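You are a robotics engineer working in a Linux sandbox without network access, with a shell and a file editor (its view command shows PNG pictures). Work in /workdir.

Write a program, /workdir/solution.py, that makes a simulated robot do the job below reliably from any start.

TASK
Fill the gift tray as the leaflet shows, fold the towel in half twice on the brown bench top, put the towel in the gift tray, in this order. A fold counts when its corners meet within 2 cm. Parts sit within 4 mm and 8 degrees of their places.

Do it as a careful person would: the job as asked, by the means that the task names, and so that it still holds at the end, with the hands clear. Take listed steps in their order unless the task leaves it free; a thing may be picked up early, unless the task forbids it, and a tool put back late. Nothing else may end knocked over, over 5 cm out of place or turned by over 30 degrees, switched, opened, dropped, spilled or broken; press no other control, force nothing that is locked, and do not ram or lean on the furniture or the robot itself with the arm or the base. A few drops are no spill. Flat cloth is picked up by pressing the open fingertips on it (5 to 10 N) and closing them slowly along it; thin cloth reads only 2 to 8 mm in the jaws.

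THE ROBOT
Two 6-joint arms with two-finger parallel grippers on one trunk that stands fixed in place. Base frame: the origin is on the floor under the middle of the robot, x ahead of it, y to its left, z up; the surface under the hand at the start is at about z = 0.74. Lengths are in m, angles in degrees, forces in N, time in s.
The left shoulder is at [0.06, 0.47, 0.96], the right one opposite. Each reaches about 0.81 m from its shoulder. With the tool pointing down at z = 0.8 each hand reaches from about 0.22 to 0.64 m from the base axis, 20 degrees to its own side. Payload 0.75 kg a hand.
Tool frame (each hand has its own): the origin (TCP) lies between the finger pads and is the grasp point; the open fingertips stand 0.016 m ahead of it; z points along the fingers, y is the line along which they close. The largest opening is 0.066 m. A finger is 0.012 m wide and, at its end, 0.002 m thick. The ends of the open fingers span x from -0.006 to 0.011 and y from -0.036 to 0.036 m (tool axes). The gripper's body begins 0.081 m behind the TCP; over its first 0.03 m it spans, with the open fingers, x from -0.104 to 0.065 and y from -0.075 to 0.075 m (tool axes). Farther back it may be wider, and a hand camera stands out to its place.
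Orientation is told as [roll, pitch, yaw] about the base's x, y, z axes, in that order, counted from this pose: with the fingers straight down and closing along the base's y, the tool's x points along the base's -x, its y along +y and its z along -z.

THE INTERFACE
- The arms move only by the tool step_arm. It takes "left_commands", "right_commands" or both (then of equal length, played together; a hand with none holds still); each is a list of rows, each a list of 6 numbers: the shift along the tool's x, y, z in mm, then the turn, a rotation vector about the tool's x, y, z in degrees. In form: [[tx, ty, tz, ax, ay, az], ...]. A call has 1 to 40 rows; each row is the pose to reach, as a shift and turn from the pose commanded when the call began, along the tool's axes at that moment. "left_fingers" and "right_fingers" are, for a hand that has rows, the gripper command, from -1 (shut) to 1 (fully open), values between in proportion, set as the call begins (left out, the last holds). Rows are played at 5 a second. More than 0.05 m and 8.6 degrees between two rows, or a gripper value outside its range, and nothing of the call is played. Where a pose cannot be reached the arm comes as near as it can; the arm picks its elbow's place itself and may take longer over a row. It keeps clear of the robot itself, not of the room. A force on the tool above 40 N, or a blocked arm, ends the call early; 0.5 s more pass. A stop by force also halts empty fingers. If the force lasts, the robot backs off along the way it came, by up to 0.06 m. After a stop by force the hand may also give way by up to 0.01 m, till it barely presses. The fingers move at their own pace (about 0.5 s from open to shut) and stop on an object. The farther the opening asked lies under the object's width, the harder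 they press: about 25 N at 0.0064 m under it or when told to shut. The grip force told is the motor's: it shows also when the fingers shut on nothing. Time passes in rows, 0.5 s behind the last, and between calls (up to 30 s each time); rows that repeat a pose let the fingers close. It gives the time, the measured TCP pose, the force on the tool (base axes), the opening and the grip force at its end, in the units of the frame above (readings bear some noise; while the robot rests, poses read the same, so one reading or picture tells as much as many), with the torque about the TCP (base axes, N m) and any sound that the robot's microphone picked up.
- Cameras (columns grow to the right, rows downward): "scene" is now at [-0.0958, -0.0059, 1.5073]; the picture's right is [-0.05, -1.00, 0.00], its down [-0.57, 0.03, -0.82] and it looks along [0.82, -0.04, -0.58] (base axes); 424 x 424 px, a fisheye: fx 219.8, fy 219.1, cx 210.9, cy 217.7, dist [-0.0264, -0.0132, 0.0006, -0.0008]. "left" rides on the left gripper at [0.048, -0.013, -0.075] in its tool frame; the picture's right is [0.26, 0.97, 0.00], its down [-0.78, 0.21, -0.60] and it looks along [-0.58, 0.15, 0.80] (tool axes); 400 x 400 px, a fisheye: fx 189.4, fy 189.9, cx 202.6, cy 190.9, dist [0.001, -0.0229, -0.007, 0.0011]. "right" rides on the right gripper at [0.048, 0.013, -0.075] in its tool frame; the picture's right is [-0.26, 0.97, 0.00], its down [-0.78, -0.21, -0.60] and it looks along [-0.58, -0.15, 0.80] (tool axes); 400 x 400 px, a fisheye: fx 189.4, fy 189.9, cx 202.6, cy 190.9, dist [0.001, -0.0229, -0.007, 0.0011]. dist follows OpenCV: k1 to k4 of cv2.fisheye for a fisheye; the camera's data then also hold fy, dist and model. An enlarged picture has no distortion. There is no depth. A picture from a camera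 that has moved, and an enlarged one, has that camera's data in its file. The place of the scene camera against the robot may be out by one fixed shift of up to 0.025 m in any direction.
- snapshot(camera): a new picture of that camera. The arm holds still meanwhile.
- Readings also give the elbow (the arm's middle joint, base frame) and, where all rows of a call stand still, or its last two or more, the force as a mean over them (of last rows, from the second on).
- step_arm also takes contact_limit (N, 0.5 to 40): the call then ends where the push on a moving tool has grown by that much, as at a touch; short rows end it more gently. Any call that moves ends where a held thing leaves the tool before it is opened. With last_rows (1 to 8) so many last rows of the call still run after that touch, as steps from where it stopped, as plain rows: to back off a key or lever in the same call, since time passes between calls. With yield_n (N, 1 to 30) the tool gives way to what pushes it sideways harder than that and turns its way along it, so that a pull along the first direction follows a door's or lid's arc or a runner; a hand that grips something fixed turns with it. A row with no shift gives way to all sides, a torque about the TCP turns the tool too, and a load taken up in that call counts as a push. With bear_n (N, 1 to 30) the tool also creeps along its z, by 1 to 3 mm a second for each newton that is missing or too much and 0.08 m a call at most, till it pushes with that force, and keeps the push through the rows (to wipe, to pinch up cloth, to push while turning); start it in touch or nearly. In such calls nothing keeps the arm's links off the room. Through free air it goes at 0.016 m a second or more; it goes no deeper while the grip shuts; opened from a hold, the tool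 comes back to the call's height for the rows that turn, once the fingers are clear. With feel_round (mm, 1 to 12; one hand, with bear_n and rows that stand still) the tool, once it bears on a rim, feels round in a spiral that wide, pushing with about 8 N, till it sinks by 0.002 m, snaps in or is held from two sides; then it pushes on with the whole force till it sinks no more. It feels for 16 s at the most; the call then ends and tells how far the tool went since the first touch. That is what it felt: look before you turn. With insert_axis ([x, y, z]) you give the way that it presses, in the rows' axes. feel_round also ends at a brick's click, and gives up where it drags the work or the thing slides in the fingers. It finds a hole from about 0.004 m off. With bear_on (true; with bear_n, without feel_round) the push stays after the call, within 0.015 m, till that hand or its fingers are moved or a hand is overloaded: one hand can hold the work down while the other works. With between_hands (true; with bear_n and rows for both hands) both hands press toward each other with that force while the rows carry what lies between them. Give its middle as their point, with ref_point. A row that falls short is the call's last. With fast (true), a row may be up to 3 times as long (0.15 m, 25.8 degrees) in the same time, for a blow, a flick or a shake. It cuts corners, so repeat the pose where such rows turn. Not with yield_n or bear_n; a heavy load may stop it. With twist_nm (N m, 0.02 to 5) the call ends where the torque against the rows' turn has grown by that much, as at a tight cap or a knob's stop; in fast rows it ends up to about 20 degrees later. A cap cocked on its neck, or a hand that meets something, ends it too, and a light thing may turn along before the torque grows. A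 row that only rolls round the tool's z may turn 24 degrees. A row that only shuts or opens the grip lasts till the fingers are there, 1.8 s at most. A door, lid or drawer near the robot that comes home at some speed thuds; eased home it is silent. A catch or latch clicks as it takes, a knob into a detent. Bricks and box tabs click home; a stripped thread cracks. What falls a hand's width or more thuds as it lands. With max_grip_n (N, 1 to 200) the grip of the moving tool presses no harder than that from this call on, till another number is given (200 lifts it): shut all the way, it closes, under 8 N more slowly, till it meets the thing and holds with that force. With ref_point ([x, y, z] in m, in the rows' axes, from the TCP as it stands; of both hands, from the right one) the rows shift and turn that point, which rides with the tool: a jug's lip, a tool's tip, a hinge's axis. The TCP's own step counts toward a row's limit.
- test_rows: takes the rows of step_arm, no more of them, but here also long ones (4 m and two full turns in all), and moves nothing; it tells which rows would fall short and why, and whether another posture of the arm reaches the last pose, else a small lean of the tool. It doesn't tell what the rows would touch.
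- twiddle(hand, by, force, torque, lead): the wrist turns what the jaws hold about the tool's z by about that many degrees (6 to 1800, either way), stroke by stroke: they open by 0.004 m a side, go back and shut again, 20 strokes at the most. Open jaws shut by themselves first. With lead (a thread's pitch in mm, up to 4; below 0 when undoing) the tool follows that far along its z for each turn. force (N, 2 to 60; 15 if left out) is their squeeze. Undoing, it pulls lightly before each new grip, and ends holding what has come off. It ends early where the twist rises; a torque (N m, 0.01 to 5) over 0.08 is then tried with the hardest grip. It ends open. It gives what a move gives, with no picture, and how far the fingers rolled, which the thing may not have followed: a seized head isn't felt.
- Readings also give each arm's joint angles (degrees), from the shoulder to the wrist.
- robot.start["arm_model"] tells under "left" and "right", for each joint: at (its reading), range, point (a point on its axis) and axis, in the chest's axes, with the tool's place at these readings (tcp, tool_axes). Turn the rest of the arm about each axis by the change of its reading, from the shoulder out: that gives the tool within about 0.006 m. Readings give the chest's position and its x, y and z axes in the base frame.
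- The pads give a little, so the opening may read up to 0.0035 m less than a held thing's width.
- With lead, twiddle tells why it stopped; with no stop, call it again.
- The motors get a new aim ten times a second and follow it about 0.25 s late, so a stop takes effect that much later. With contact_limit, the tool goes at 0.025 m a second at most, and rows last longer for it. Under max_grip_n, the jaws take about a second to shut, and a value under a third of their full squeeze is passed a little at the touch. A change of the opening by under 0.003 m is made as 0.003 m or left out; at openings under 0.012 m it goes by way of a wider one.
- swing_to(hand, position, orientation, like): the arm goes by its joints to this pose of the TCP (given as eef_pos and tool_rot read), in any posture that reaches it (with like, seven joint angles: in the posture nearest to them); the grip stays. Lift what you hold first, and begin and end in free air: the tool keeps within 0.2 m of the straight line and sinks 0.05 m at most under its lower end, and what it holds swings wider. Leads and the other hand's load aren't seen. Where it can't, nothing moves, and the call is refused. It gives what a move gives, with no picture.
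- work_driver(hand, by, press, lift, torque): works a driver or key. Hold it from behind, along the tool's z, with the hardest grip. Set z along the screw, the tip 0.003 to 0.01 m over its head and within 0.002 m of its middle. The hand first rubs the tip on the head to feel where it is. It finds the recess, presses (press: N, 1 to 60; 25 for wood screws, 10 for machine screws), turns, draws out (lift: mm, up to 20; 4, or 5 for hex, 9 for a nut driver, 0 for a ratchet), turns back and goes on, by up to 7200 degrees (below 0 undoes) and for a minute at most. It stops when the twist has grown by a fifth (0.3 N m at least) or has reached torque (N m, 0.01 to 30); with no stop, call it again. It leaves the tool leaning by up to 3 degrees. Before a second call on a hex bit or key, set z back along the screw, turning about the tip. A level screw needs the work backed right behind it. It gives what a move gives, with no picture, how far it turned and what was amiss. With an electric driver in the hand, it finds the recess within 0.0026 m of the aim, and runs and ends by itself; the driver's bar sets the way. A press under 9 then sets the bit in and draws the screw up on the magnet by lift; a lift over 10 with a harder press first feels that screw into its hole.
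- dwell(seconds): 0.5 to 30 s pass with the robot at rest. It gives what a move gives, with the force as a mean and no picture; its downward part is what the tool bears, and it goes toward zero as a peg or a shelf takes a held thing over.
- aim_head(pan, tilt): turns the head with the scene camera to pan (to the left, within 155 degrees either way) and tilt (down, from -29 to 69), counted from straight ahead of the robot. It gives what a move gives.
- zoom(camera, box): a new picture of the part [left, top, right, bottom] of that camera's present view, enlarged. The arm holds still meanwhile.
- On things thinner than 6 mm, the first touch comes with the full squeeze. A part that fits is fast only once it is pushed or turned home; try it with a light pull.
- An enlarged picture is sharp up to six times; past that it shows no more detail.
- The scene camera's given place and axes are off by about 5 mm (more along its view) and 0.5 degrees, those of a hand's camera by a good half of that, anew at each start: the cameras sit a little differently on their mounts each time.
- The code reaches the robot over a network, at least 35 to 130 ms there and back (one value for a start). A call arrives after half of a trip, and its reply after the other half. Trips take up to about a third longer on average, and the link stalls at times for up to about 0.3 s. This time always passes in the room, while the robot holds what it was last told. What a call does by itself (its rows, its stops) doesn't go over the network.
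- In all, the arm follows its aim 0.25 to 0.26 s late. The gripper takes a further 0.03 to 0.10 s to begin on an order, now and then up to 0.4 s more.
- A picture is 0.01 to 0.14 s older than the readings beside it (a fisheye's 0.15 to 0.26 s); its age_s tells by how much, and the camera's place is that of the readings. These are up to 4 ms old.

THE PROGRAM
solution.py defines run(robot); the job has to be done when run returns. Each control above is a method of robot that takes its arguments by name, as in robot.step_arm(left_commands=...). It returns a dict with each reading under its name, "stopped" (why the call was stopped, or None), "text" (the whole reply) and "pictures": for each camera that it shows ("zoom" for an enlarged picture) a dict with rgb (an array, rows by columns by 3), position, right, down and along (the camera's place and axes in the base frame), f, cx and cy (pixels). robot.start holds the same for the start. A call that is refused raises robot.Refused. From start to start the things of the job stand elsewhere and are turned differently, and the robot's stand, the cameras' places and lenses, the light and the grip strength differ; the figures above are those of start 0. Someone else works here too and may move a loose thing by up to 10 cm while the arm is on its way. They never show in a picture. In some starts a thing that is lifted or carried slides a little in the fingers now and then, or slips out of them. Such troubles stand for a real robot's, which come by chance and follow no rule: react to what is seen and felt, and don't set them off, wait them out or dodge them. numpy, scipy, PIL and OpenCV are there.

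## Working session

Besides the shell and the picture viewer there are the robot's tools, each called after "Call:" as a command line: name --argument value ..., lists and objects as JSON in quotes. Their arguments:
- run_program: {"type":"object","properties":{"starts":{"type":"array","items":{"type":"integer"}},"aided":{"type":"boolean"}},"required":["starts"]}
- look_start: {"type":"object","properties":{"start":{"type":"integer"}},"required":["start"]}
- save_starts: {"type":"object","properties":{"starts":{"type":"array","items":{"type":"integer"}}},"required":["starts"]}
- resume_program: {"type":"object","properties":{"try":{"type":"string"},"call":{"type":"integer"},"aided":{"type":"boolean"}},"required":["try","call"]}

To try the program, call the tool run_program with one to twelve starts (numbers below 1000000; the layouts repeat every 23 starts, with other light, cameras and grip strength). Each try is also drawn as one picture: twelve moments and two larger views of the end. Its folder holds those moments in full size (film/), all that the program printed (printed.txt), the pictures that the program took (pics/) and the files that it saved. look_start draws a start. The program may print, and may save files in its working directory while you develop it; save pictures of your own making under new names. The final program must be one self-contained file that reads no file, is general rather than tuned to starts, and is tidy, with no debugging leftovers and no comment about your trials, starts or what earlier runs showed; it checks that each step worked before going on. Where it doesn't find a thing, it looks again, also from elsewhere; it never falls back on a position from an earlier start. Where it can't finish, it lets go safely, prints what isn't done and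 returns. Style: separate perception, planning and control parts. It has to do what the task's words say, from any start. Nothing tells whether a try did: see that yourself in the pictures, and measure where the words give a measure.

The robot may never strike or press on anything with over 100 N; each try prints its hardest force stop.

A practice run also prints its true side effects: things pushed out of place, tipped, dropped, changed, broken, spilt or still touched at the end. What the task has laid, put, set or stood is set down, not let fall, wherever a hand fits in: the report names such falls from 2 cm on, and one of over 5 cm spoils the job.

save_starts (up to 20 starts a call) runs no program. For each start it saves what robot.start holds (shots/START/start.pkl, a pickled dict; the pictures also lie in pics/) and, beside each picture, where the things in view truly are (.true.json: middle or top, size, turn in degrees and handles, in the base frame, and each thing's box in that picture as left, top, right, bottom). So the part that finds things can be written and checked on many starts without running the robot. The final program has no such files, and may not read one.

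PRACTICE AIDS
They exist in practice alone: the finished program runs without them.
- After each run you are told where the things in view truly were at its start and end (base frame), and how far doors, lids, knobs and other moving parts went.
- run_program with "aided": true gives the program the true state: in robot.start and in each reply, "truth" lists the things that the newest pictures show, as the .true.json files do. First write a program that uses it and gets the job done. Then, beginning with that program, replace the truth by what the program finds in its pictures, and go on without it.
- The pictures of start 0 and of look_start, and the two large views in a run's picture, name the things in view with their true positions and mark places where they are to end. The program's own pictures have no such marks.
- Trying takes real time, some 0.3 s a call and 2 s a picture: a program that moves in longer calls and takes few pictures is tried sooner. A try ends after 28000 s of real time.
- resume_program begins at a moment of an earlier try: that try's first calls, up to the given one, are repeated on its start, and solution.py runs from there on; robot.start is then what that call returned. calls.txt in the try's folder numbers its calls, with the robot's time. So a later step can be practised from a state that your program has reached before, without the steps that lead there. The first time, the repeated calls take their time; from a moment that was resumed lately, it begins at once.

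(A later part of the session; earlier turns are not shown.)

```bash
cd /workdir && cat src/20_models.py
```

```text
# ======================================================================================
# Models: the robot and the things of the job
# ======================================================================================

BENCH_Z = 0.74
HANDS = ("left", "right")
SIDE = {"left": 1.0, "right": -1.0}
FULL_OPENING = 0.066


class Chain:
    """Kinematics of one arm: waist, shoulder, elbow and a spherical wrist (radians)."""

    UPPER, FORE, HAND = 0.3059, 0.3, 0.1997
    UPPER_RISE = np.arctan2(0.3, 0.06)
    MOUNT = np.array([[0.0, 0.0, 1.0], [0.0, 1.0, 0.0], [-1.0, 0.0, 0.0]])
    LIMITS = np.radians([[-170, 170], [-100, 67], [24, 160], [-120, 120], [14, 122], [-168, 168]])

    def __init__(self, hand):
        self.sign = -SIDE[hand]
        self.shoulder = np.array([0.06, 0.47 * SIDE[hand], 0.96])

    def links(self, q):
        """Elbow, wrist and tool pose at these joint angles."""
        waist = about_z(self.sign * q[0])
        elbow = self.shoulder + self.UPPER * (waist @ about_y(q[1] - self.UPPER_RISE))[:, 0]
        axes = waist @ about_y(q[1] + q[2] - np.pi / 2)
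        wrist = elbow + self.FORE * axes[:, 0]
        axes = axes @ about_x(self.sign * q[3]) @ about_y(q[4]) @ about_x(self.sign * q[5])
        return elbow, wrist, frame(wrist + self.HAND * axes[:, 0], axes @ self.MOUNT)

    def forward(self, q):
        return self.links(q)[2]

    def backward(self, pose):
        """Joint angles for a tool pose; the arm stretches toward one that is too far."""
        wrist = pose[:3, 3] - self.HAND * pose[:3, 2] - self.shoulder
        span = min(np.linalg.norm(wrist), self.UPPER + self.FORE - 1e-6)
        azimuth, rise = bearing(wrist), np.arctan2(wrist[2], np.hypot(wrist[0], wrist[1]))
        excess = self.UPPER ** 2 - self.FORE ** 2
        upper = rise + np.arccos(min(1.0, (span ** 2 + excess) / (2 * self.UPPER * span)))
        fore = rise - np.arccos(min(1.0, (span ** 2 - excess) / (2 * self.FORE * span)))
        turn = (about_z(azimuth) @ about_y(-fore)).T @ pose[:3, :3] @ self.MOUNT.T
        return np.array([self.sign * azimuth, self.UPPER_RISE - upper,
                         np.pi / 2 - self.UPPER_RISE + upper - fore,
                         self.sign * np.arctan2(turn[1, 0], -turn[2, 0]),
                         np.arccos(np.clip(turn[0, 0], -1.0, 1.0)),
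                         self.sign * np.arctan2(turn[0, 1], turn[0, 2])])

    def margin(self, pose):
        """How far the joints stay from their limits at this pose; below 0 it is out of reach."""
        q = self.backward(pose)
        return float(min((q - self.LIMITS[:, 0]).min(), (self.LIMITS[:, 1] - q).min()))


CHAINS = {hand: Chain(hand) for hand in HANDS}

# One finger as (tool x, distance outward from the jaw's face, tool z) in mm: blade and root.
FINGER = [np.array(piece) / 1000 for piece in (
    [(10, 0, 16), (-4, 0, 18), (10, 3, 16), (-4, 3, 18), (-27, 5, -55), (-27, 12, -55),
     (20, 4, -42), (22, 27, -42), (0, 28, -55)],
    [(26, 5, -44), (28, 31, -42), (26, 5, -60), (28, 33, -60), (-27, 5, -55), (-27, 30, -55),
     (-14, 3, -74), (-14, 34, -74), (14, 3, -74), (14, 34, -74)])]


def finger_pieces(opening):
    """Convex pieces of both fingers in the tool frame."""
    return [(piece + [0.0, opening / 2, 0.0]) * [1.0, side, 1.0]
            for side in (-1.0, 1.0) for piece in FINGER]


@dataclass
class Edges:
    """Points on a model's edges, each with its direction and the side that it bounds."""
    points: np.ndarray
    along: np.ndarray
    inward: np.ndarray
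    kind: np.ndarray

    def subset(self, keep):
        return Edges(self.points[keep], self.along[keep], self.inward[keep], self.kind[keep])


class Part:
    """A part of the gift set. Its frame lies in the middle of its foot, z along its height."""

    def __init__(self, name, colour, pocket, *, profile=None, size=None):
        self.name, self.colour, self.pocket = name, colour, pocket
        self.round = profile is not None
        if self.round:
            self.profile = [np.array(piece) / 1000 for piece in profile]
            self.pieces = [np.vstack([radius * circle(40) + z * UP for z, radius in piece])
                           for piece in self.profile]
        else:
            self.pieces = [box_corners([-size[0] / 2, -size[1] / 2, 0.0],
                                       [size[0] / 2, size[1] / 2, size[2]])]
        self.cloud = np.vstack(self.pieces)
        self.half = self.cloud[:, :2].max(0)
        self.height = self.cloud[:, 2].max()
        self.radius = np.linalg.norm(self.cloud[:, :2], axis=1).max()
        self.middle = UP * self.height / 2

    def edges(self, eye, spacing=0.002):
        """The outline as seen from `eye` (in the part's frame)."""
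        view = unit(self.middle - eye)
        across = unit(np.cross(view, UP if abs(view[2]) < 0.9 else [1.0, 0.0, 0.0]))
        plane = np.array([across, np.cross(view, across)])

        def flat(points):
            depth = np.maximum((points - eye) @ view, 1e-3)
            return ((points - eye) @ plane.T / depth[:, None]).astype(np.float32)

        hulls = [piece[cv2.convexHull(flat(piece), returnPoints=False)[:, 0]]
                 for piece in self.pieces]
        found = []
        for hull in hulls:
            sides = np.roll(hull, -1, axis=0) - hull
            ends = np.cumsum(np.linalg.norm(sides, axis=1))
            marks = np.arange(spacing / 2, ends[-1], spacing)
            index = np.searchsorted(ends, marks)
            along = unit(sides[index])
            points = hull[index] + sides[index] - along * (ends[index] - marks)[:, None]
            inward = unit(np.cross(along, points - eye))
            inward *= np.sign(np.sum(inward * (hull.mean(0) - points), axis=1))[:, None]
            keep = np.ones(len(points), bool)
            for other in hulls:
                if other is not hull:
                    keep &= ~inside_convex(flat(other), flat(points - 0.001 * inward))
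            found.append((points[keep], along[keep], inward[keep], np.zeros(keep.sum(), int)))
        return Edges(*map(np.concatenate, zip(*found)))

    def patches(self, eye):
        """Points that should show a colour (weight above 0) or not (below 0)."""
        edges = self.edges(eye, 0.005)
        depth = 0.4 * self.half.min()
        points = np.vstack([edges.points + edges.inward * step * depth for step in (0.7, 1.8, -1)])
        return [(self.colour, points, np.repeat([0.6, 0.6, -0.8], len(edges.points)))]

    def contrast(self, view, lines, kind):
        """How much each step along the search lines (outside to inside) looks like the outline."""
        light = sample(view.light, lines)
        change = np.gradient(light, axis=1) / (0.15 + light.mean(1, keepdims=True))
        own = sample(view.colour(self.colour), lines)
        inner, outer = (running_mean(own, offset) for offset in (5, -5))
        return np.linalg.norm(change, axis=2) * inner * (1.0 - 0.8 * outer)

    def distance(self, points):
        """Distance of points (in the part's frame) from its surface, below 0 inside."""
        if self.round:
            radial = np.hypot(points[..., 0], points[..., 1])
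            return np.min([slab_distance(np.stack(
                [radial - np.interp(points[..., 2], *piece.T), piece[0, 0] - points[..., 2],
                 points[..., 2] - piece[-1, 0]], -1)) for piece in self.profile], axis=0)
        return slab_distance(np.abs(points - self.middle) - [*self.half, self.height / 2])


# In the leaflet's order. `pocket` is the place along the tray's row; profiles are (z, radius) in mm.
PARTS = (
    Part("shampoo bar box", "green", -0.0654, size=(0.054, 0.025, 0.070)),
    Part("hair mask jar", "white", -0.1217,
         profile=[[(0, 23.5), (2, 25), (48, 25), (50, 23.5)]]),
    Part("hair tie box", "purple", 0.0290, size=(0.042, 0.020, 0.080)),
    Part("hair oil bottle", "orange", -0.0177,
         profile=[[(0, 14.5), (2, 16), (62, 16), (71, 9)], [(71, 10.5), (90, 10.5), (91, 9.5)]]),
    Part("hair mist bottle", "black", 0.0748,
         profile=[[(0, 11), (2, 12), (70, 12), (97, 11.5), (98, 10.5)]]),
    Part("conditioner bottle", "pink", 0.1267,
         profile=[[(0, 18.5), (2, 20), (86, 20), (96, 11)], [(96, 13), (117, 13), (118, 12)]]),
)


class Leaflet(Part):
    """The leaflet's front sheet, which leans back on the far side of the bench."""

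    LEAN = np.radians(20.0)

    def __init__(self):
        super().__init__("leaflet", "paper", None, size=(0.002, 0.42, 0.282))

    def edges(self, eye, spacing=0.01):
        return super().edges(eye, spacing)

    def patches(self, eye):
        edges = self.edges(eye, 0.025)
        points = np.vstack([edges.points + edges.inward * step for step in (0.01, 0.04, -0.02)])
        return [(self.colour, points, np.repeat([1.0, 0.6, -0.6], len(edges.points)))]

    def distance(self, points):
        return super().distance(np.concatenate([np.minimum(points[..., :1], 0.0),
                                                points[..., 1:]], -1))


LEAFLET = Leaflet()


class Tray:
    """The gift tray. Its frame lies in the middle of its foot; the row of pockets is at -x."""

    HALF = np.array([0.125, 0.160])
    INNER = HALF - 0.004
    HEIGHT, FLOOR = 0.040, 0.004
    ROW_X, ROW_FRONT, ROW_TOP, POCKET_TOP = -0.088, -0.055, 0.0262, 0.0282
    PLAY = 0.0026
    BAY = np.array([(ROW_FRONT + INNER[0]) / 2, 0.0, FLOOR])
    TOP, FOOT, SHELL, RIM = range(4)

    def __init__(self):
        self.pieces = [box_corners([*-self.HALF, 0.0], [*self.HALF, self.HEIGHT])]
        self.middle = UP * self.HEIGHT / 2
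        self._lines = []
        for part in PARTS:
            self._add_pocket(part)
        self._add_row()
        self._add_walls()
        *fields, self._faces = map(np.concatenate, zip(*self._lines))
        self._edges = Edges(*fields)

    def seat(self, part):
        """The pose of a part in its pocket."""
        return frame([self.ROW_X, part.pocket, self.FLOOR])

    def _add(self, points, along, inward, kind, face=UP):
        self._lines.append((points, *(np.broadcast_to(v, points.shape) for v in (along, inward)),
                            np.full(len(points), kind), np.broadcast_to(face, points.shape)))

    def _add_line(self, start, end, spacing, inward, kind, face=UP):
        way = np.subtract(end, start)
        self._add(between(start, end, int(np.linalg.norm(way) / spacing)), unit(way),
                  inward, kind, face)

    def _add_pocket(self, part):
        centre = np.array([self.ROW_X, part.pocket, self.POCKET_TOP])
        if part.round:
            out = circle(40)
            self._add(centre + (part.radius + self.PLAY) * out, np.cross(UP, out), out, self.TOP)
            return
        for axis, sign in itertools.product((0, 1), (-1, 1)):
            out, way = sign * np.eye(3)[axis], np.eye(3)[1 - axis] * part.half[1 - axis]
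            middle = centre + out * (part.half[axis] + self.PLAY)
            self._add_line(middle - way, middle + way, 0.003, out, self.TOP)

    def _add_row(self):
        x, y, _ = np.eye(3)
        back, end = -self.INNER[0], self.INNER[1]
        for low, high, raised in ((-152, -92, False), (-84, -47, True), (-39, 2, False),
                                  (10, 48, True), (56, 152, False)):
            z = self.POCKET_TOP if raised else self.ROW_TOP
            for at, inward, face in ((self.ROW_FRONT, -x, UP), (back, x, x)):
                self._add_line((at, low / 1000, z), (at, high / 1000, z), 0.004,
                               inward, self.TOP, face)
        for sign in (-1, 1):
            self._add_line((back + 0.003, sign * end, self.ROW_TOP),
                           (self.ROW_FRONT - 0.003, sign * end, self.ROW_TOP), 0.005,
                           -sign * y, self.TOP, -sign * y)

    def _add_walls(self):
        for axis, sign in itertools.product((0, 1), (-1, 1)):
            out, way = sign * np.eye(3)[axis], np.eye(3)[1 - axis] * (self.INNER[1 - axis] - 0.002)
            outer, inner, top = out * self.HALF[axis], out * self.INNER[axis], UP * self.HEIGHT
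            for middle, inward, kind, face in ((outer + top, -out, self.SHELL, -out),
                                               (outer, UP, self.FOOT, out),
                                               (inner + top, out, self.RIM, -out)):
                self._add_line(middle - way, middle + way, 0.006, inward, kind, face)

    def _over_walls(self, points, eye):
        """Which points the walls leave in sight of `eye`."""
        sight = eye - points
        rise = (self.HEIGHT - points[:, 2]) / np.maximum(sight[:, 2], 1e-6)
        crossing = np.abs(points + sight * rise[:, None])[:, :2]
        within = np.all(np.abs(points[:, :2]) < self.HALF - 0.001, axis=1)
        return ~within | np.all(crossing < self.INNER + 0.0005, axis=1) | (rise < 1e-6)

    def edges(self, eye):
        facing = np.sum(unit(eye - self._edges.points) * self._faces, axis=1) > 0.08
        return self._edges.subset(facing & self._over_walls(self._edges.points, eye))

    def patches(self, eye):
        def grid(xs, ys, z):
            points = np.array(list(itertools.product(xs, ys, [z])))
            return points[self._over_walls(points, eye)]

        span = np.linspace(-0.148, 0.148, 16)
        row = grid([-0.114, -0.088, -0.062], span, self.ROW_TOP)
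        bay = grid(np.linspace(-0.025, 0.11, 5), span[::2], self.HEIGHT / 2)
        shell = self.edges(eye)
        shell = shell.subset(np.isin(shell.kind, (self.SHELL, self.FOOT)))
        shell = shell.subset(slice(None, None, 3))
        inside, outside = (shell.points + step * shell.inward for step in (0.005, -0.012))
        return [("yellow", np.vstack([row, bay]), np.repeat([2.0, -1.0], [len(row), len(bay)])),
                ("red", np.vstack([bay, inside, outside]),
                 np.repeat([1.0, 1.0, -1.5], [len(bay), len(inside), len(outside)]))]

    def contrast(self, view, lines, kind):
        r, g, b = np.moveaxis(sample(view.light, lines), 2, 0)
        kind = kind[:, None]
        signal = np.select([kind == self.TOP, kind == self.SHELL], [g, 0.4 * r - 1.6 * g], 0.5 * r)
        signal = signal / (0.3 + np.mean(0.3 * r + g, axis=1, keepdims=True))
        signal = np.where(kind == self.FOOT, 2 * r / (r + 3 * g + 0.02), signal)
        own = np.where(kind == self.TOP, sample(view.colour("yellow"), lines),
                       sample(view.colour("red"), lines))
        return 2 * np.gradient(signal, axis=1) * ramp(running_mean(own, 3), 0.1, 0.5)

    def distance(self, points):
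        """Distance of points (in the tray's frame) from its walls, floor and row of pockets."""
        flat = np.abs(points[..., :2])
        outside = slab_distance(np.concatenate([flat - self.HALF,
                                                points[..., 2:] - self.HEIGHT], -1))
        walls = np.maximum(outside, (self.INNER - flat).min(-1))
        row = slab_distance(np.stack([points[..., 0] - self.ROW_FRONT,
                                      points[..., 2] - self.POCKET_TOP], -1))
        return np.minimum(walls, np.maximum(outside, np.minimum(row, points[..., 2] - self.FLOOR)))


TRAY = Tray()
```

```bash
cd /workdir && cat src/30_perception.py
```

```text
# ======================================================================================
# Perception: pictures, colours and model fitting
# ======================================================================================

BENCH_COLOUR = np.array([1.22, 1.0, 0.78], np.float32)
BENCH_SPOTS = np.array(list(itertools.product(np.arange(0.30, 0.74, 0.01),
                                              np.arange(-0.48, 0.53, 0.01), [BENCH_Z])))

# colour: (hue, its full and its vanishing tolerance, where its saturation begins and is full)
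HUES = {"red": (0, 10, 17, 0.30, 0.45), "yellow": (42, 13, 20, 0.46, 0.58),
        "green": (125, 30, 50, 0.15, 0.30), "purple": (270, 14, 22, 0.25, 0.40),
        "orange": (34, 14, 20, 0.52, 0.68), "pink": (312, 20, 28, 0.10, 0.22),
        "blue": (193, 22, 40, 0.12, 0.30), "brown": (28, 12, 20, 0.14, 0.22)}


def sample(image, points):
    points = np.asarray(points, np.float32)
    return cv2.remap(image, points[..., 0], points[..., 1], cv2.INTER_LINEAR,
                     borderMode=cv2.BORDER_CONSTANT)


def running_mean(profiles, offset):
    """The mean over a short stretch that lies `offset` steps further along each profile."""
    size = abs(offset) + 3
    kernel = np.zeros((1, 2 * size + 1), np.float32)
    kernel[0, size + offset - 2:size + offset + 3] = 0.2
    return cv2.filter2D(profiles, -1, kernel, borderType=cv2.BORDER_REPLICATE)


def disc(radius):
    return cv2.getStructuringElement(cv2.MORPH_ELLIPSE, (2 * int(radius) + 1,) * 2)


def reported_pose(picture):
    axes = np.array([picture["right"], picture["down"], picture["along"]], float).T
    return frame(picture["position"], Rotation.from_matrix(axes).as_matrix())


class View:
    """A picture with its lens and the believed pose of its camera. The bench has brightness 1."""

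    def __init__(self, picture, pose, balance=None):
        self.pose = pose
        self.focal = np.array([picture["f"], picture.get("fy", picture["f"])], float)
        self.centre = np.array([picture["cx"], picture["cy"]], float)
        self.lens = np.array(picture["dist"]) if picture.get("model") == "fisheye" else None
        raw = cv2.GaussianBlur(np.asarray(picture["rgb"], np.float32), (0, 0), 0.7)
        self.size = np.array(raw.shape[1::-1])
        self.open = np.ones(raw.shape[:2], np.float32)
        if self.lens is not None:
            rows, columns = np.indices(raw.shape[:2])
            self.open[np.hypot(columns - self.centre[0], rows - self.centre[1])
                      > 0.96 * self.focal[0]] = 0.0
        self.balance = self._bench_colour(raw, balance)
        self.rgb = raw * (BENCH_COLOUR / self.balance)
        self.light = cv2.GaussianBlur((np.asarray(picture["rgb"], np.float32)
                                       * (BENCH_COLOUR / self.balance)) ** 2.2, (0, 0), 0.7)
        self._colours = {}

    def _bench_colour(self, raw, known):
        at = self.project(BENCH_SPOTS)[None]
        seen = sample(raw, at)[0][sample(self.open, at)[0] > 0.99]
        r, g, b = (seen + 1.0).T
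        seen = seen[(g > 35) & (r > 0.98 * g) & (r < 1.45 * g) & (b > 0.62 * g) & (b < 0.93 * g)]
        if len(seen) > (10 if known is None else 150):
            measured = np.median(seen, axis=0)
            return measured if known is None else known * measured[1] / known[1]
        return BENCH_COLOUR * float(np.median(raw)) if known is None else known

    @property
    def eye(self):
        return self.pose[:3, 3]

    def pixels(self, local):
        """Pixels of points given in the camera's frame; those behind it land far outside."""
        flat, depth = local[..., :2], local[..., 2:]
        if self.lens is None:
            return self.centre + self.focal * flat / np.maximum(depth, 1e-4)
        radius = np.maximum(np.linalg.norm(flat, axis=-1, keepdims=True), 1e-9)
        angle = np.arctan2(radius, depth)
        bend = 1.0 + np.polyval([*self.lens[::-1], 0.0], np.minimum(angle, 1.2) ** 2)
        return self.centre + self.focal * flat / radius * angle * bend

    def project(self, points):
        return self.pixels(apply(inverse(self.pose), points))

    def rays(self, pixels):
        flat = (np.asarray(pixels, float) - self.centre) / self.focal
        if self.lens is None:
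            local = np.concatenate([flat, np.ones_like(flat[..., :1])], -1)
        else:
            bent = angle = np.maximum(np.linalg.norm(flat, axis=-1, keepdims=True), 1e-9)
            for _ in range(6):
                angle = bent / (1.0 + np.polyval([*self.lens[::-1], 0.0], angle ** 2))
            local = np.concatenate([flat / bent * np.sin(angle), np.cos(angle)], -1)
        return unit(local) @ self.pose[:3, :3].T

    def on_level(self, pixels, z):
        """Where the pixels' rays meet the level plane at height z."""
        rays = self.rays(pixels)
        return self.eye + rays * (z - self.eye[2]) / np.minimum(rays[..., 2:], -1e-3)

    def colour(self, name):
        """For each pixel, from 0 to 1, how well it has the named colour."""
        if name not in self._colours:
            hue, saturation, value = cv2.split(cv2.cvtColor(self.rgb, cv2.COLOR_RGB2HSV))
            if name == "white":
                match = ramp(saturation, 0.27, 0.17) * ramp(value, 0.45, 0.7)
            elif name == "paper":
                match = ramp(saturation, 0.27, 0.17) * ramp(value, 1.5, 2.0)
            elif name == "black":
                match = ramp(value, 0.80, 0.55) * ramp(value * saturation, 0.22, 0.12)
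            else:
                middle, near, far, faint, full = HUES[name]
                match = (ramp(np.abs(wrap(hue - middle, 360.0)), far, near)
                         * ramp(saturation, faint, full) * ramp(value, 0.15, 0.3))
            self._colours[name] = match.astype(np.float32)
        return self._colours[name]

    def cover(self, pieces, margin=0):
        """The mask of convex pieces, given as points in the base frame."""
        mask = np.zeros(self.open.shape, np.uint8)
        for piece in pieces:
            local = apply(inverse(self.pose), piece)
            if self.lens is not None and len(piece) < 20:
                local = np.vstack([local, *((a + b) / 2 for a, b in
                                            itertools.combinations(local, 2))])
            local = local[unit(local)[:, 2] > 0.1]
            if len(local) > 2:
                cv2.fillConvexPoly(mask, cv2.convexHull(np.int32(self.pixels(local) * 4)), 1,
                                   shift=2)
        return (cv2.dilate(mask, disc(margin)) if margin >= 1 else mask) > 0

    def without(self, pieces, angle):
        """This view with the pieces masked out, by a margin of `angle` radians."""
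        other = copy.copy(self)
        other.open = self.open * ~self.cover(pieces, angle * self.focal[0])
        return other


@dataclass
class Fit:
    """A model's pose as fitted to pictures."""
    pose: np.ndarray
    values: np.ndarray
    information: np.ndarray
    matched: int
    expected: int

    @property
    def support(self):
        return self.matched / max(self.expected, 1)


def placed(model, pose):
    return [apply(pose, piece) for piece in model.pieces]


def search_pose(view, model, place, spread, seed=0):
    """Coarse alignment by colour: the values for `place` whose patches agree best."""
    rng = np.random.default_rng(seed)
    to_camera = inverse(view.pose)
    middle = np.zeros(len(spread))
    patches = model.patches(apply(inverse(place(middle)), view.eye))
    maps = {name: cv2.GaussianBlur((view.colour(name) - 0.4) * view.open, (0, 0), 1.2)
            for name, _, _ in patches}
    scatter = np.eye(len(spread))
    for count in (400, 200, 120, 120):
        trials = np.vstack([middle, middle + rng.normal(size=(count, len(spread))) @ scatter])
        poses = np.array([to_camera @ place(trial * spread) for trial in trials])
        score = -0.004 * np.sum(trials ** 2, axis=1)
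        total = sum(np.abs(weights).sum() for _, _, weights in patches)
        for name, points, weights in patches:
            local = points @ poses[:, :3, :3].transpose(0, 2, 1) + poses[:, None, :3, 3]
            score = score + 4 * sample(maps[name], view.pixels(local)) @ weights / total
        best = trials[np.argsort(-score)[:max(12, count // 14)]]
        middle = best[0]
        scatter = np.linalg.cholesky(np.cov(best.T) + 0.003 * np.eye(len(spread))).T
    return middle * spread


def match_edges(view, model, pose, reach):
    """Looks across each modelled edge for the real one, up to `reach` pixels away.

    Returns the matched model points, the pixels found, the normals, and how many were in sight.
    """
    edges = model.edges(apply(inverse(pose), view.eye))
    at, ahead, inside = (view.project(apply(pose, edges.points + 1e-4 * step))
                         for step in (0.0, edges.along, edges.inward))
    normal = unit((ahead - at)[:, ::-1] * [-1.0, 1.0])
    normal *= np.sign(np.sum(normal * (inside - at), axis=1))[:, None]
    seen = sample(view.open, at[None])[0] > 0.99 if len(at) else np.zeros(0, bool)
    if not seen.any():
        return edges.points[seen], at[seen], normal[seen], 0
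    edges, at, normal = edges.subset(seen), at[seen], normal[seen]
    steps = np.arange(-reach - 4.0, reach + 4.01, 0.5)
    lines = at[:, None] + steps[:, None] * normal[:, None]
    strength = cv2.GaussianBlur(model.contrast(view, lines, edges.kind).astype(np.float32),
                                (7, 1), 1.2)
    before, here, after = strength[:, :-2], strength[:, 1:-1], strength[:, 2:]
    peak = (here >= before) & (here > after) & (here > 0.02) & (np.abs(steps[1:-1]) <= reach)
    peak &= sample(view.open, lines[:, 1:-1]) > 0.99
    merit = np.sqrt(np.maximum(here, 0.0)) * peak * np.exp(-0.6 * (steps[1:-1] / reach) ** 2)
    found = peak.any(1)
    rows, best = np.flatnonzero(found), np.argmax(merit, axis=1)[found]
    a, b, c = before[rows, best], here[rows, best], after[rows, best]
    offset = steps[best + 1] + 0.25 * (a - c) / np.minimum(a - 2 * b + c, -1e-9)
    return edges.points[found], at[found] + offset[:, None] * normal[found], normal[found], len(at)


def fit_pose(views, model, place, spread, start=None, reaches=(8, 5, 3, 2.5)):
    """Fits the values of `place` (a function that gives a pose) to the model's edges.

    The values are expected near 0, within `spread`. `reaches` are pixels of a hand's fisheye.
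    """
    spread = np.asarray(spread, float)
    values = np.zeros(len(spread)) if start is None else np.array(start, float)
    scales = [min(2.0, np.sqrt(view.focal[0] / 190.0)) for view in views]
    information, errors, expected = np.zeros((len(spread),) * 2), np.zeros(0), 0
    for reach in reaches:
        matches = [match_edges(view, model, place(values), reach * scale)
                   for view, scale in zip(views, scales)]
        expected = sum(match[3] for match in matches)

        def misses(trial):
            pose = place(trial)
            return np.concatenate([
                np.sum((view.project(apply(pose, points)) - pixels) * normals, axis=1) / scale
                for view, scale, (points, pixels, normals, _) in zip(views, scales, matches)])

        errors = misses(values)
        slopes = np.array([(misses(values + step) - errors) / 1e-3
                           for step in np.diag(spread) * 1e-3]).T
        change = np.zeros(len(spread))
        for softness in (reach / 2, reach / 3, reach / 4, reach / 5, reach / 5):
            weights = 1.0 / (1.0 + ((errors + slopes @ change) / softness) ** 2) / (1 + softness) ** 2
            information = slopes.T @ (slopes * weights[:, None])
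            change = -np.linalg.solve(information + np.eye(len(spread)),
                                      slopes.T @ (weights * errors) + values / spread)
        values = values + change * spread
        errors = errors + slopes @ change
    return Fit(place(values), values, information / np.outer(spread, spread),
               int(np.sum(np.abs(errors) < 0.9)), expected)


def blobs(view, colour):
    """The patches of a colour as (area, middle pixel), largest first."""
    mask = np.uint8(view.colour(colour) * view.open > 0.5)
    mask = cv2.morphologyEx(cv2.morphologyEx(mask, cv2.MORPH_CLOSE, disc(1)),
                            cv2.MORPH_OPEN, disc(1 + view.focal[0] // 500))
    _, _, stats, middles = cv2.connectedComponentsWithStats(mask)
    return sorted(zip(stats[1:, cv2.CC_STAT_AREA], middles[1:]), key=lambda blob: -blob[0])


def standing_at(pose):
    """A `place` that slides and turns a pose on the bench."""
    return lambda v: nudged(pose, [v[0], v[1], 0.0, 0.0, 0.0, v[2]])


def swaying(pose, eye):
    """A `place` that moves a pose as an error of the camera at `eye` would."""
    relative = shifted(pose, -eye)
    return lambda v: frame(eye + v[:3], rotation(v[3:])) @ relative


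def spot_tray(view):
    """The tray's rough pose from its colours, or None."""
    patches = blobs(view, "red")
    if not patches:
        return None
    middle = view.on_level(patches[0][1], BENCH_Z + 0.02) * [1.0, 1.0, 0.0] + BENCH_Z * UP
    best = None
    for yaw in np.radians(np.arange(0, 360, 45)):
        place = standing_at(frame(middle - 0.02 * heading(yaw), about_z(yaw)))
        spread = np.array([0.025, 0.025, 0.3])
        fit = fit_pose([view], TRAY, place, spread, search_pose(view, TRAY, place, spread), (4, 3))
        if best is None or fit.matched > best.matched:
            best = fit
    return best.pose


def sight_tray(views, guess, shift, turn):
    """Fits the tray freely, for a camera that may be off by `shift` and `turn`; or None."""
    place = swaying(guess, views[0].eye)
    spread = np.repeat([shift, turn], 3)
    fit = fit_pose(views, TRAY, place, spread, reaches=(6, 4, 3, 2.5, 2.5))
    for seed in range(4):
        if fit.support > 0.82:
            break
        other = fit_pose(views, TRAY, place, spread,
                         search_pose(views[0], TRAY, place, spread, seed), (10, 8, 6, 4, 3, 2.5, 2.5))
        fit = max(fit, other, key=lambda each: each.matched)
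    return fit if fit.support > 0.66 and fit.matched > 50 else None


def spot_leaflet(view):
    """The pose of the leaflet's sheet, or None."""
    spread = np.array([0.05, 0.08, 0.12])
    fits = []
    for y in np.arange(-0.45, 0.2, 0.15):
        place = standing_at(frame([0.72, y, BENCH_Z], about_y(LEAFLET.LEAN)))
        fits.append(fit_pose([view], LEAFLET, place, spread,
                             search_pose(view, LEAFLET, place, spread), (6, 4, 3)))
    best = max(fits, key=lambda fit: fit.matched)
    return best.pose if best.support > 0.4 else None


def column_scores(view, part, spots):
    """How much the view looks as if the part stood at each spot, whatever its turn."""
    ahead = unit((spots - view.eye) * [1.0, 1.0, 0.0])
    axes = np.stack([ahead, np.cross(UP, ahead), np.broadcast_to(UP, ahead.shape)], 1)
    heights = np.linspace(0.08, 0.95, 5) * part.height
    core, beyond = 0.5 * part.half.min(), part.radius + 0.006
    inside = [(0.0, side * core, z) for z in heights for side in (-1, 1)]
    outside = [(0.0, side * beyond, z) for z in heights[::2] for side in (-1, 1)]
    outside += [(beyond, 0.0, part.height), (-beyond, 0.0, 0.0)] * 2
    colour = view.colour(part.colour) * view.open
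    scores = np.zeros(len(spots))
    for at in range(0, len(spots), 20000):
        some = slice(at, at + 20000)
        seen = sample(colour, view.project(spots[some, None] + np.array(inside + outside)
                                           @ axes[some]))
        scores[some] = seen[:, :len(inside)].mean(1) - seen[:, len(inside):].mean(1)
    return scores


def fit_standing(view, part, guess, turns=(0.0,)):
    """Fits a part that stands on the bench near `guess`, trying these turns."""
    spread = [0.01, 0.01, 1e-6 if part.round else 0.5]
    fits = [fit_pose([view], part, standing_at(guess), spread, [0.0, 0.0, turn], (5, 4, 3, 2.5, 2.5))
            for turn in (turns[:1] if part.round else turns)]
    return max(fits, key=lambda fit: fit.support)


def spot_standing(view, part, spots):
    """The best fit of a part standing at one of the spots, or None."""
    scores = column_scores(view, part, spots)
    best = None
    for _ in range(3):
        top = np.argmax(scores)
        if scores[top] < 0.3 or best is not None and best.support > 0.7:
            break
        fit = fit_standing(view, part, frame(spots[top]), np.radians(np.arange(-75, 90, 30)))
        if best is None or fit.support > best.support:
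            best = fit
        scores[np.linalg.norm(spots - spots[top], axis=1) < 0.02] = 0.0
    return best if best is not None and best.support > 0.4 and best.matched > 20 else None
```

```bash
cd /workdir && cat exp/lib.py exp/e2.py tools/dev.py tools/logs.py tools/mont.py
```

```text
import numpy as np, cv2, pickle, time, json
from scipy.spatial.transform import Rotation as Rot
R0=np.diag([-1.,1.,-1.])
def rpy2R(r): return Rot.from_euler('xyz',r,degrees=True).as_matrix()@R0
def R2rpy(R): return Rot.from_matrix(R@R0.T).as_euler('xyz',degrees=True)
def toolR(yaw,tilt=0,spin=0):
    return Rot.from_euler('ZYZ',[yaw,-tilt,spin],degrees=True).as_matrix()@R0
def project(p,P):
    d=np.atleast_2d(P)-p['position']; x,y,z=d@p['right'],d@p['down'],d@p['along']
    if p.get('model')=='fisheye':
        r=np.hypot(x,y)+1e-12; th=np.arctan2(r,z); k=p['dist']; td=th*(1+k[0]*th**2+k[1]*th**4+k[2]*th**6+k[3]*th**8)
        return np.c_[p['cx']+p['f']*td*x/r, p['cy']+p['fy']*td*y/r]
    return np.c_[p['cx']+p['f']*x/z,p['cy']+p['f']*y/z]
class Bot:
    def __init__(s,robot):
        s.r=robot; s.last=robot.start; s.log=[('start',{},robot.start)]; s.cmd={}; s.t0=time.time()
    def call(s,name,**kw):
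        t=time.time(); r=getattr(s.r,name)(**kw); s.log.append((name,kw,r))
        if 'left_eef_pos' in r: s.last=r
        r['real']=time.time()-t; r['cmd']={h:(v[0].copy(),v[1].copy()) for h,v in s.cmd.items()}
        return r
    def save(s): pickle.dump(s.log,open('log.pkl','wb'))
    def pose(s,h): return np.array(s.last[h+'_eef_pos']),rpy2R(s.last[h+'_tool_rot'])
    def swing(s,h,p,R):
        s.cmd[h]=(np.array(p,float),R)
        return s.call('swing_to',hand=h,position=[float(x) for x in p],orientation=[float(x) for x in R2rpy(R)])
    def rows(s,h,poses):
        p0,R0_=s.cmd[h]
        return [[float(v) for v in np.r_[R0_.T@(np.array(p)-p0)*1000,Rot.from_matrix(R0_.T@R).as_rotvec(degrees=True)]] for p,R in poses]
    def line(s,h,p,R=None,step=0.03,n=None,start=None):
        p0,Ra=start or s.cmd[h]; R=Ra if R is None else R; p=np.array(p,float)
        rv=Rot.from_matrix(Ra.T@R).as_rotvec()
        n=n or int(max(1,np.ceil(np.linalg.norm(p-p0)/step),np.ceil(np.degrees(np.linalg.norm(rv))/7)))
        return [(p0+(p-p0)*k/n,Ra@Rot.from_rotvec(rv*k/n).as_matrix()) for k in range(1,n+1)]
    def play(s,paths,fingers={},**kw):
        n=max(len(v) for v in paths.values())
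        for h,v in paths.items():
            v=v+[v[-1]]*(n-len(v)); kw[h+'_commands']=s.rows(h,v); s.cmd[h]=v[-1]
        for h,v in fingers.items(): kw[h+'_fingers']=v
        return s.call('step_arm',**kw)
    def move(s,h,p,R=None,step=0.03,f=None,hold=0,**kw):
        l=s.line(h,p,R,step); l+= [l[-1]]*hold
        return s.play({h:l},{} if f is None else {h:f},**kw)
    def grip(s,h,f,n=3,**kw): return s.play({h:[s.cmd[h]]*n},{h:f},**kw)
    def show(s,h,r=None,tag=''):
        r=r or s.last
        print(tag,'t',r['time_s'],'real %.1f'%r.get('real',0),'cmd',np.round(s.cmd[h][0],4),'pos',r[h+'_eef_pos'],'rot',r[h+'_tool_rot'],'F',r[h+'_force'],'w',r[h+'_width'],'g',r[h+'_grasp_force'],r['stopped'],list(r['pictures']))
    def snap(s,c='scene'): return s.call('snapshot',camera=c)['pictures'][c]
    def zoom(s,p,P,h,c='scene'):
        u,v=project(p,P)[0]
        return s.call('zoom',camera=c,box=[int(u-h),int(v-h),int(u+h),int(v+h)])
    def truth(s,name):
        for n,k,r in s.log[::-1]:
            for t in r.get('truth') or []:
                if t['name']==name and 'top' not in t: return t
SH={'left':np.array([0.06,0.47,0.96]),'right':np.array([0.06,-0.47,0.96])}; SG={'left':-1,'right':1}
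L1,L2,L3,A0=0.30594,0.3,0.1997,np.arctan2(0.3,0.06)
def rx(a): return Rot.from_euler('x',a).as_matrix()
def ry(a): return Rot.from_euler('y',a).as_matrix()
def rz(a): return Rot.from_euler('z',a).as_matrix()
TOOL=np.array([[0,0,1.],[0,1,0],[-1,0,0]])
def fk(h,q):
    q=np.radians(q); s=SG[h]; R=rz(s*q[0])
    p=SH[h]+R@ry(q[1]-A0)@[L1,0,0]; R=R@ry(q[1]+q[2]-np.pi/2); p=p+R@[L2,0,0]
    R=R@rx(s*q[3])@ry(q[4])@rx(s*q[5]); return p+R@[L3,0,0],R@TOOL
def ik(h,p,R):
    s=SG[h]; w=np.array(p)-L3*R[:,2]-SH[h]; r=np.hypot(w[0],w[1]); d=np.linalg.norm(w)
    if d>L1+L2-1e-4: return None
    az=np.arctan2(w[1],w[0]); el=np.arctan2(w[2],r)
    up=el+np.arccos((L1*L1+d*d-L2*L2)/(2*L1*d)); fo=el-np.arccos((L2*L2+d*d-L1*L1)/(2*L2*d))
    q1=A0-up; q2=np.pi/2-q1-fo; M=(rz(az)@ry(-fo)).T@R@TOOL.T
    q4=np.arccos(np.clip(M[0,0],-1,1)); q3=np.arctan2(M[1,0],-M[2,0]); q5=np.arctan2(M[0,1],M[0,2])
    return np.degrees([s*az,q1,q2,s*q3,q4,s*q5])
def joints(r,h): q=r[h+'_joint angles']; return np.array(q[:2]+q[3:])
def run(robot):
    b=Bot(robot); rng=np.random.default_rng(1)
    try:
        t=b.truth('gift tray'); c=np.array(t['centre']); a=np.radians(t['yaw'])
        b.swing('left',[0.30,0.55,1.05],toolR(0))
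        b.swing('right',[0.30,-0.62,1.05],toolR(0))
        b.call('aim_head',pan=-10,tilt=50); sc=b.snap()
        b.zoom(sc,c,55)
        for n in ['hair mask jar','shampoo bar box','hair oil bottle','hair tie box','hair mist bottle','conditioner bottle']:
            b.zoom(sc,b.truth(n)['centre'],30)
        b.swing('right',[0.45,-0.40,0.98],toolR(0))
        k=0
        while k<22:
            tilt=rng.uniform(0,50); p=c+rz(a)@[-0.07,0,0]+[rng.uniform(-.14,.05),rng.uniform(-.14,.14),0]; p[2]=rng.uniform(0.90,0.98)-tilt*0.0006
            az=np.degrees(np.arctan2(p[1]+.47,p[0]-.06)); R=toolR(az+rng.uniform(-1,1)*(90-tilt),tilt)
            l=b.line('right',p,R)
            if len(l)>36 or any(ik('right',*x) is None or ik('right',*x)[2]<25 or ik('right',*x)[4]<20 for x in l) or p[1]>-0.2: continue
            k+=1; b.move('right',p,R,hold=1); b.snap('right')
            if k%4==0:
                for d in ([.002,0,0],[.004,0,0],[0,.002,0],[0,.004,0],[0,0,-.004],[0,0,-.012],[0,0,.004],[0,0,0.02]): b.move('right',b.cmd['right'][0]+d)
        b.move('right',[0.45,-0.35,1.0],toolR(10)) if len(b.line('right',[0.45,-0.35,1.0],toolR(10)))<40 else b.swing('right',[0.45,-0.35,1.0],toolR(10))
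        for f in (1,0.5,0,-0.5,-1,1):
            b.grip('right',f); b.snap('right')
        for h,pts in (('right',[(0.36,-0.2,20,30),(0.42,-0.1,30,50),(0.5,-0.08,45,40),(0.32,-0.08,0,60)]),('left',[(0.36,0.2,20,-30),(0.42,0.1,30,-50),(0.5,0.08,45,-40),(0.32,0.05,0,-60),(0.4,-0.05,50,-55)])):
            for x,y,tilt,yaw in pts:
                b.swing(h,[x,y,0.93],toolR(yaw,tilt)); b.grip(h,1,n=1); b.snap(h); b.call('zoom',camera=h,box=[100,80,300,280])
            b.swing(h,[0.3,-0.55*SG[h],1.05],toolR(0))
    finally: b.save()
import glob,sys,pickle,time
sys.path.insert(0,'/workdir/tools')
exec(''.join(open(f).read() for f in sorted(glob.glob('/workdir/src/*.py'))))
from logs import pics
from mont import montage
np.set_printoptions(precision=2,suppress=True,linewidth=170)
def read_pose(st,h): return frame(st[h+'_eef_pos'],Rotation.from_euler('xyz',st[h+'_tool_rot'],degrees=True).as_matrix()@TOOL_DOWN)
def true_pose(truth,name):
    for t in truth:
        if t['name']==name and 'centre' in t: return frame(t['centre'][:2]+[t['foot_top_z'][0]],about_z(np.radians(t['yaw'])))
def draw(view,items,k=1.0,im=None):
    if im is None:
        im=np.clip(view.rgb[...,::-1]*110*(0.5+0.5*view.open[...,None]),0,255).astype(np.uint8); im=cv2.resize(im,None,fx=k,fy=k)
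    for model,pose in items:
        e=model.edges(apply(inverse(pose),view.eye))
        for u in view.project(apply(pose,e.points)):
            if np.all(np.abs(u)<2000): cv2.circle(im,tuple((((u+.5)*k-.5)*16).astype(int)),10,(255,255,0),-1,cv2.LINE_AA,4)
    return im
import pickle,sys,glob,numpy as np
sys.path.insert(0,'/workdir/tools')
from mont import montage
def pics(run):
    out=[]; last=None
    for i,(n,k,r) in enumerate(pickle.load(open(f'/workdir/runs/{run}/log.pkl','rb'))):
        if 'left_eef_pos' in r: last=r
        for c,p in r.get('pictures',{}).items(): out.append(dict(i=i,name=n,cam=k.get('camera',c),pic=p,state=last,truth=r.get('truth')))
    return out
import sys,cv2,numpy as np
def montage(files,out,cols=4,scale=1.0,gain=1.0,label=True):
    ims=[]
    for x in files:
        i=cv2.imread(x) if isinstance(x,str) else x
        i=cv2.resize(np.clip(i*float(gain),0,255).astype('uint8'),None,fx=scale,fy=scale,interpolation=cv2.INTER_CUBIC if scale>1 else cv2.INTER_AREA)
        if label and isinstance(x,str): cv2.putText(i,x.split('/')[-1][:-4],(3,14),0,0.45,(0,255,255),1)
        ims.append(i)
    H=max(i.shape[0] for i in ims);W=max(i.shape[1] for i in ims)
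    ims=[np.pad(i,((0,H-i.shape[0]),(0,W-i.shape[1]),(0,0))) for i in ims]
    cols=min(cols,len(ims))
    while len(ims)%cols: ims.append(np.zeros_like(ims[0]))
    cv2.imwrite(out,np.vstack([np.hstack(ims[k:k+cols]) for k in range(0,len(ims),cols)]))
if __name__=='__main__':
    montage(sys.argv[4:],'/workdir/view/a.png',int(sys.argv[1]),float(sys.argv[2]),float(sys.argv[3]))
```

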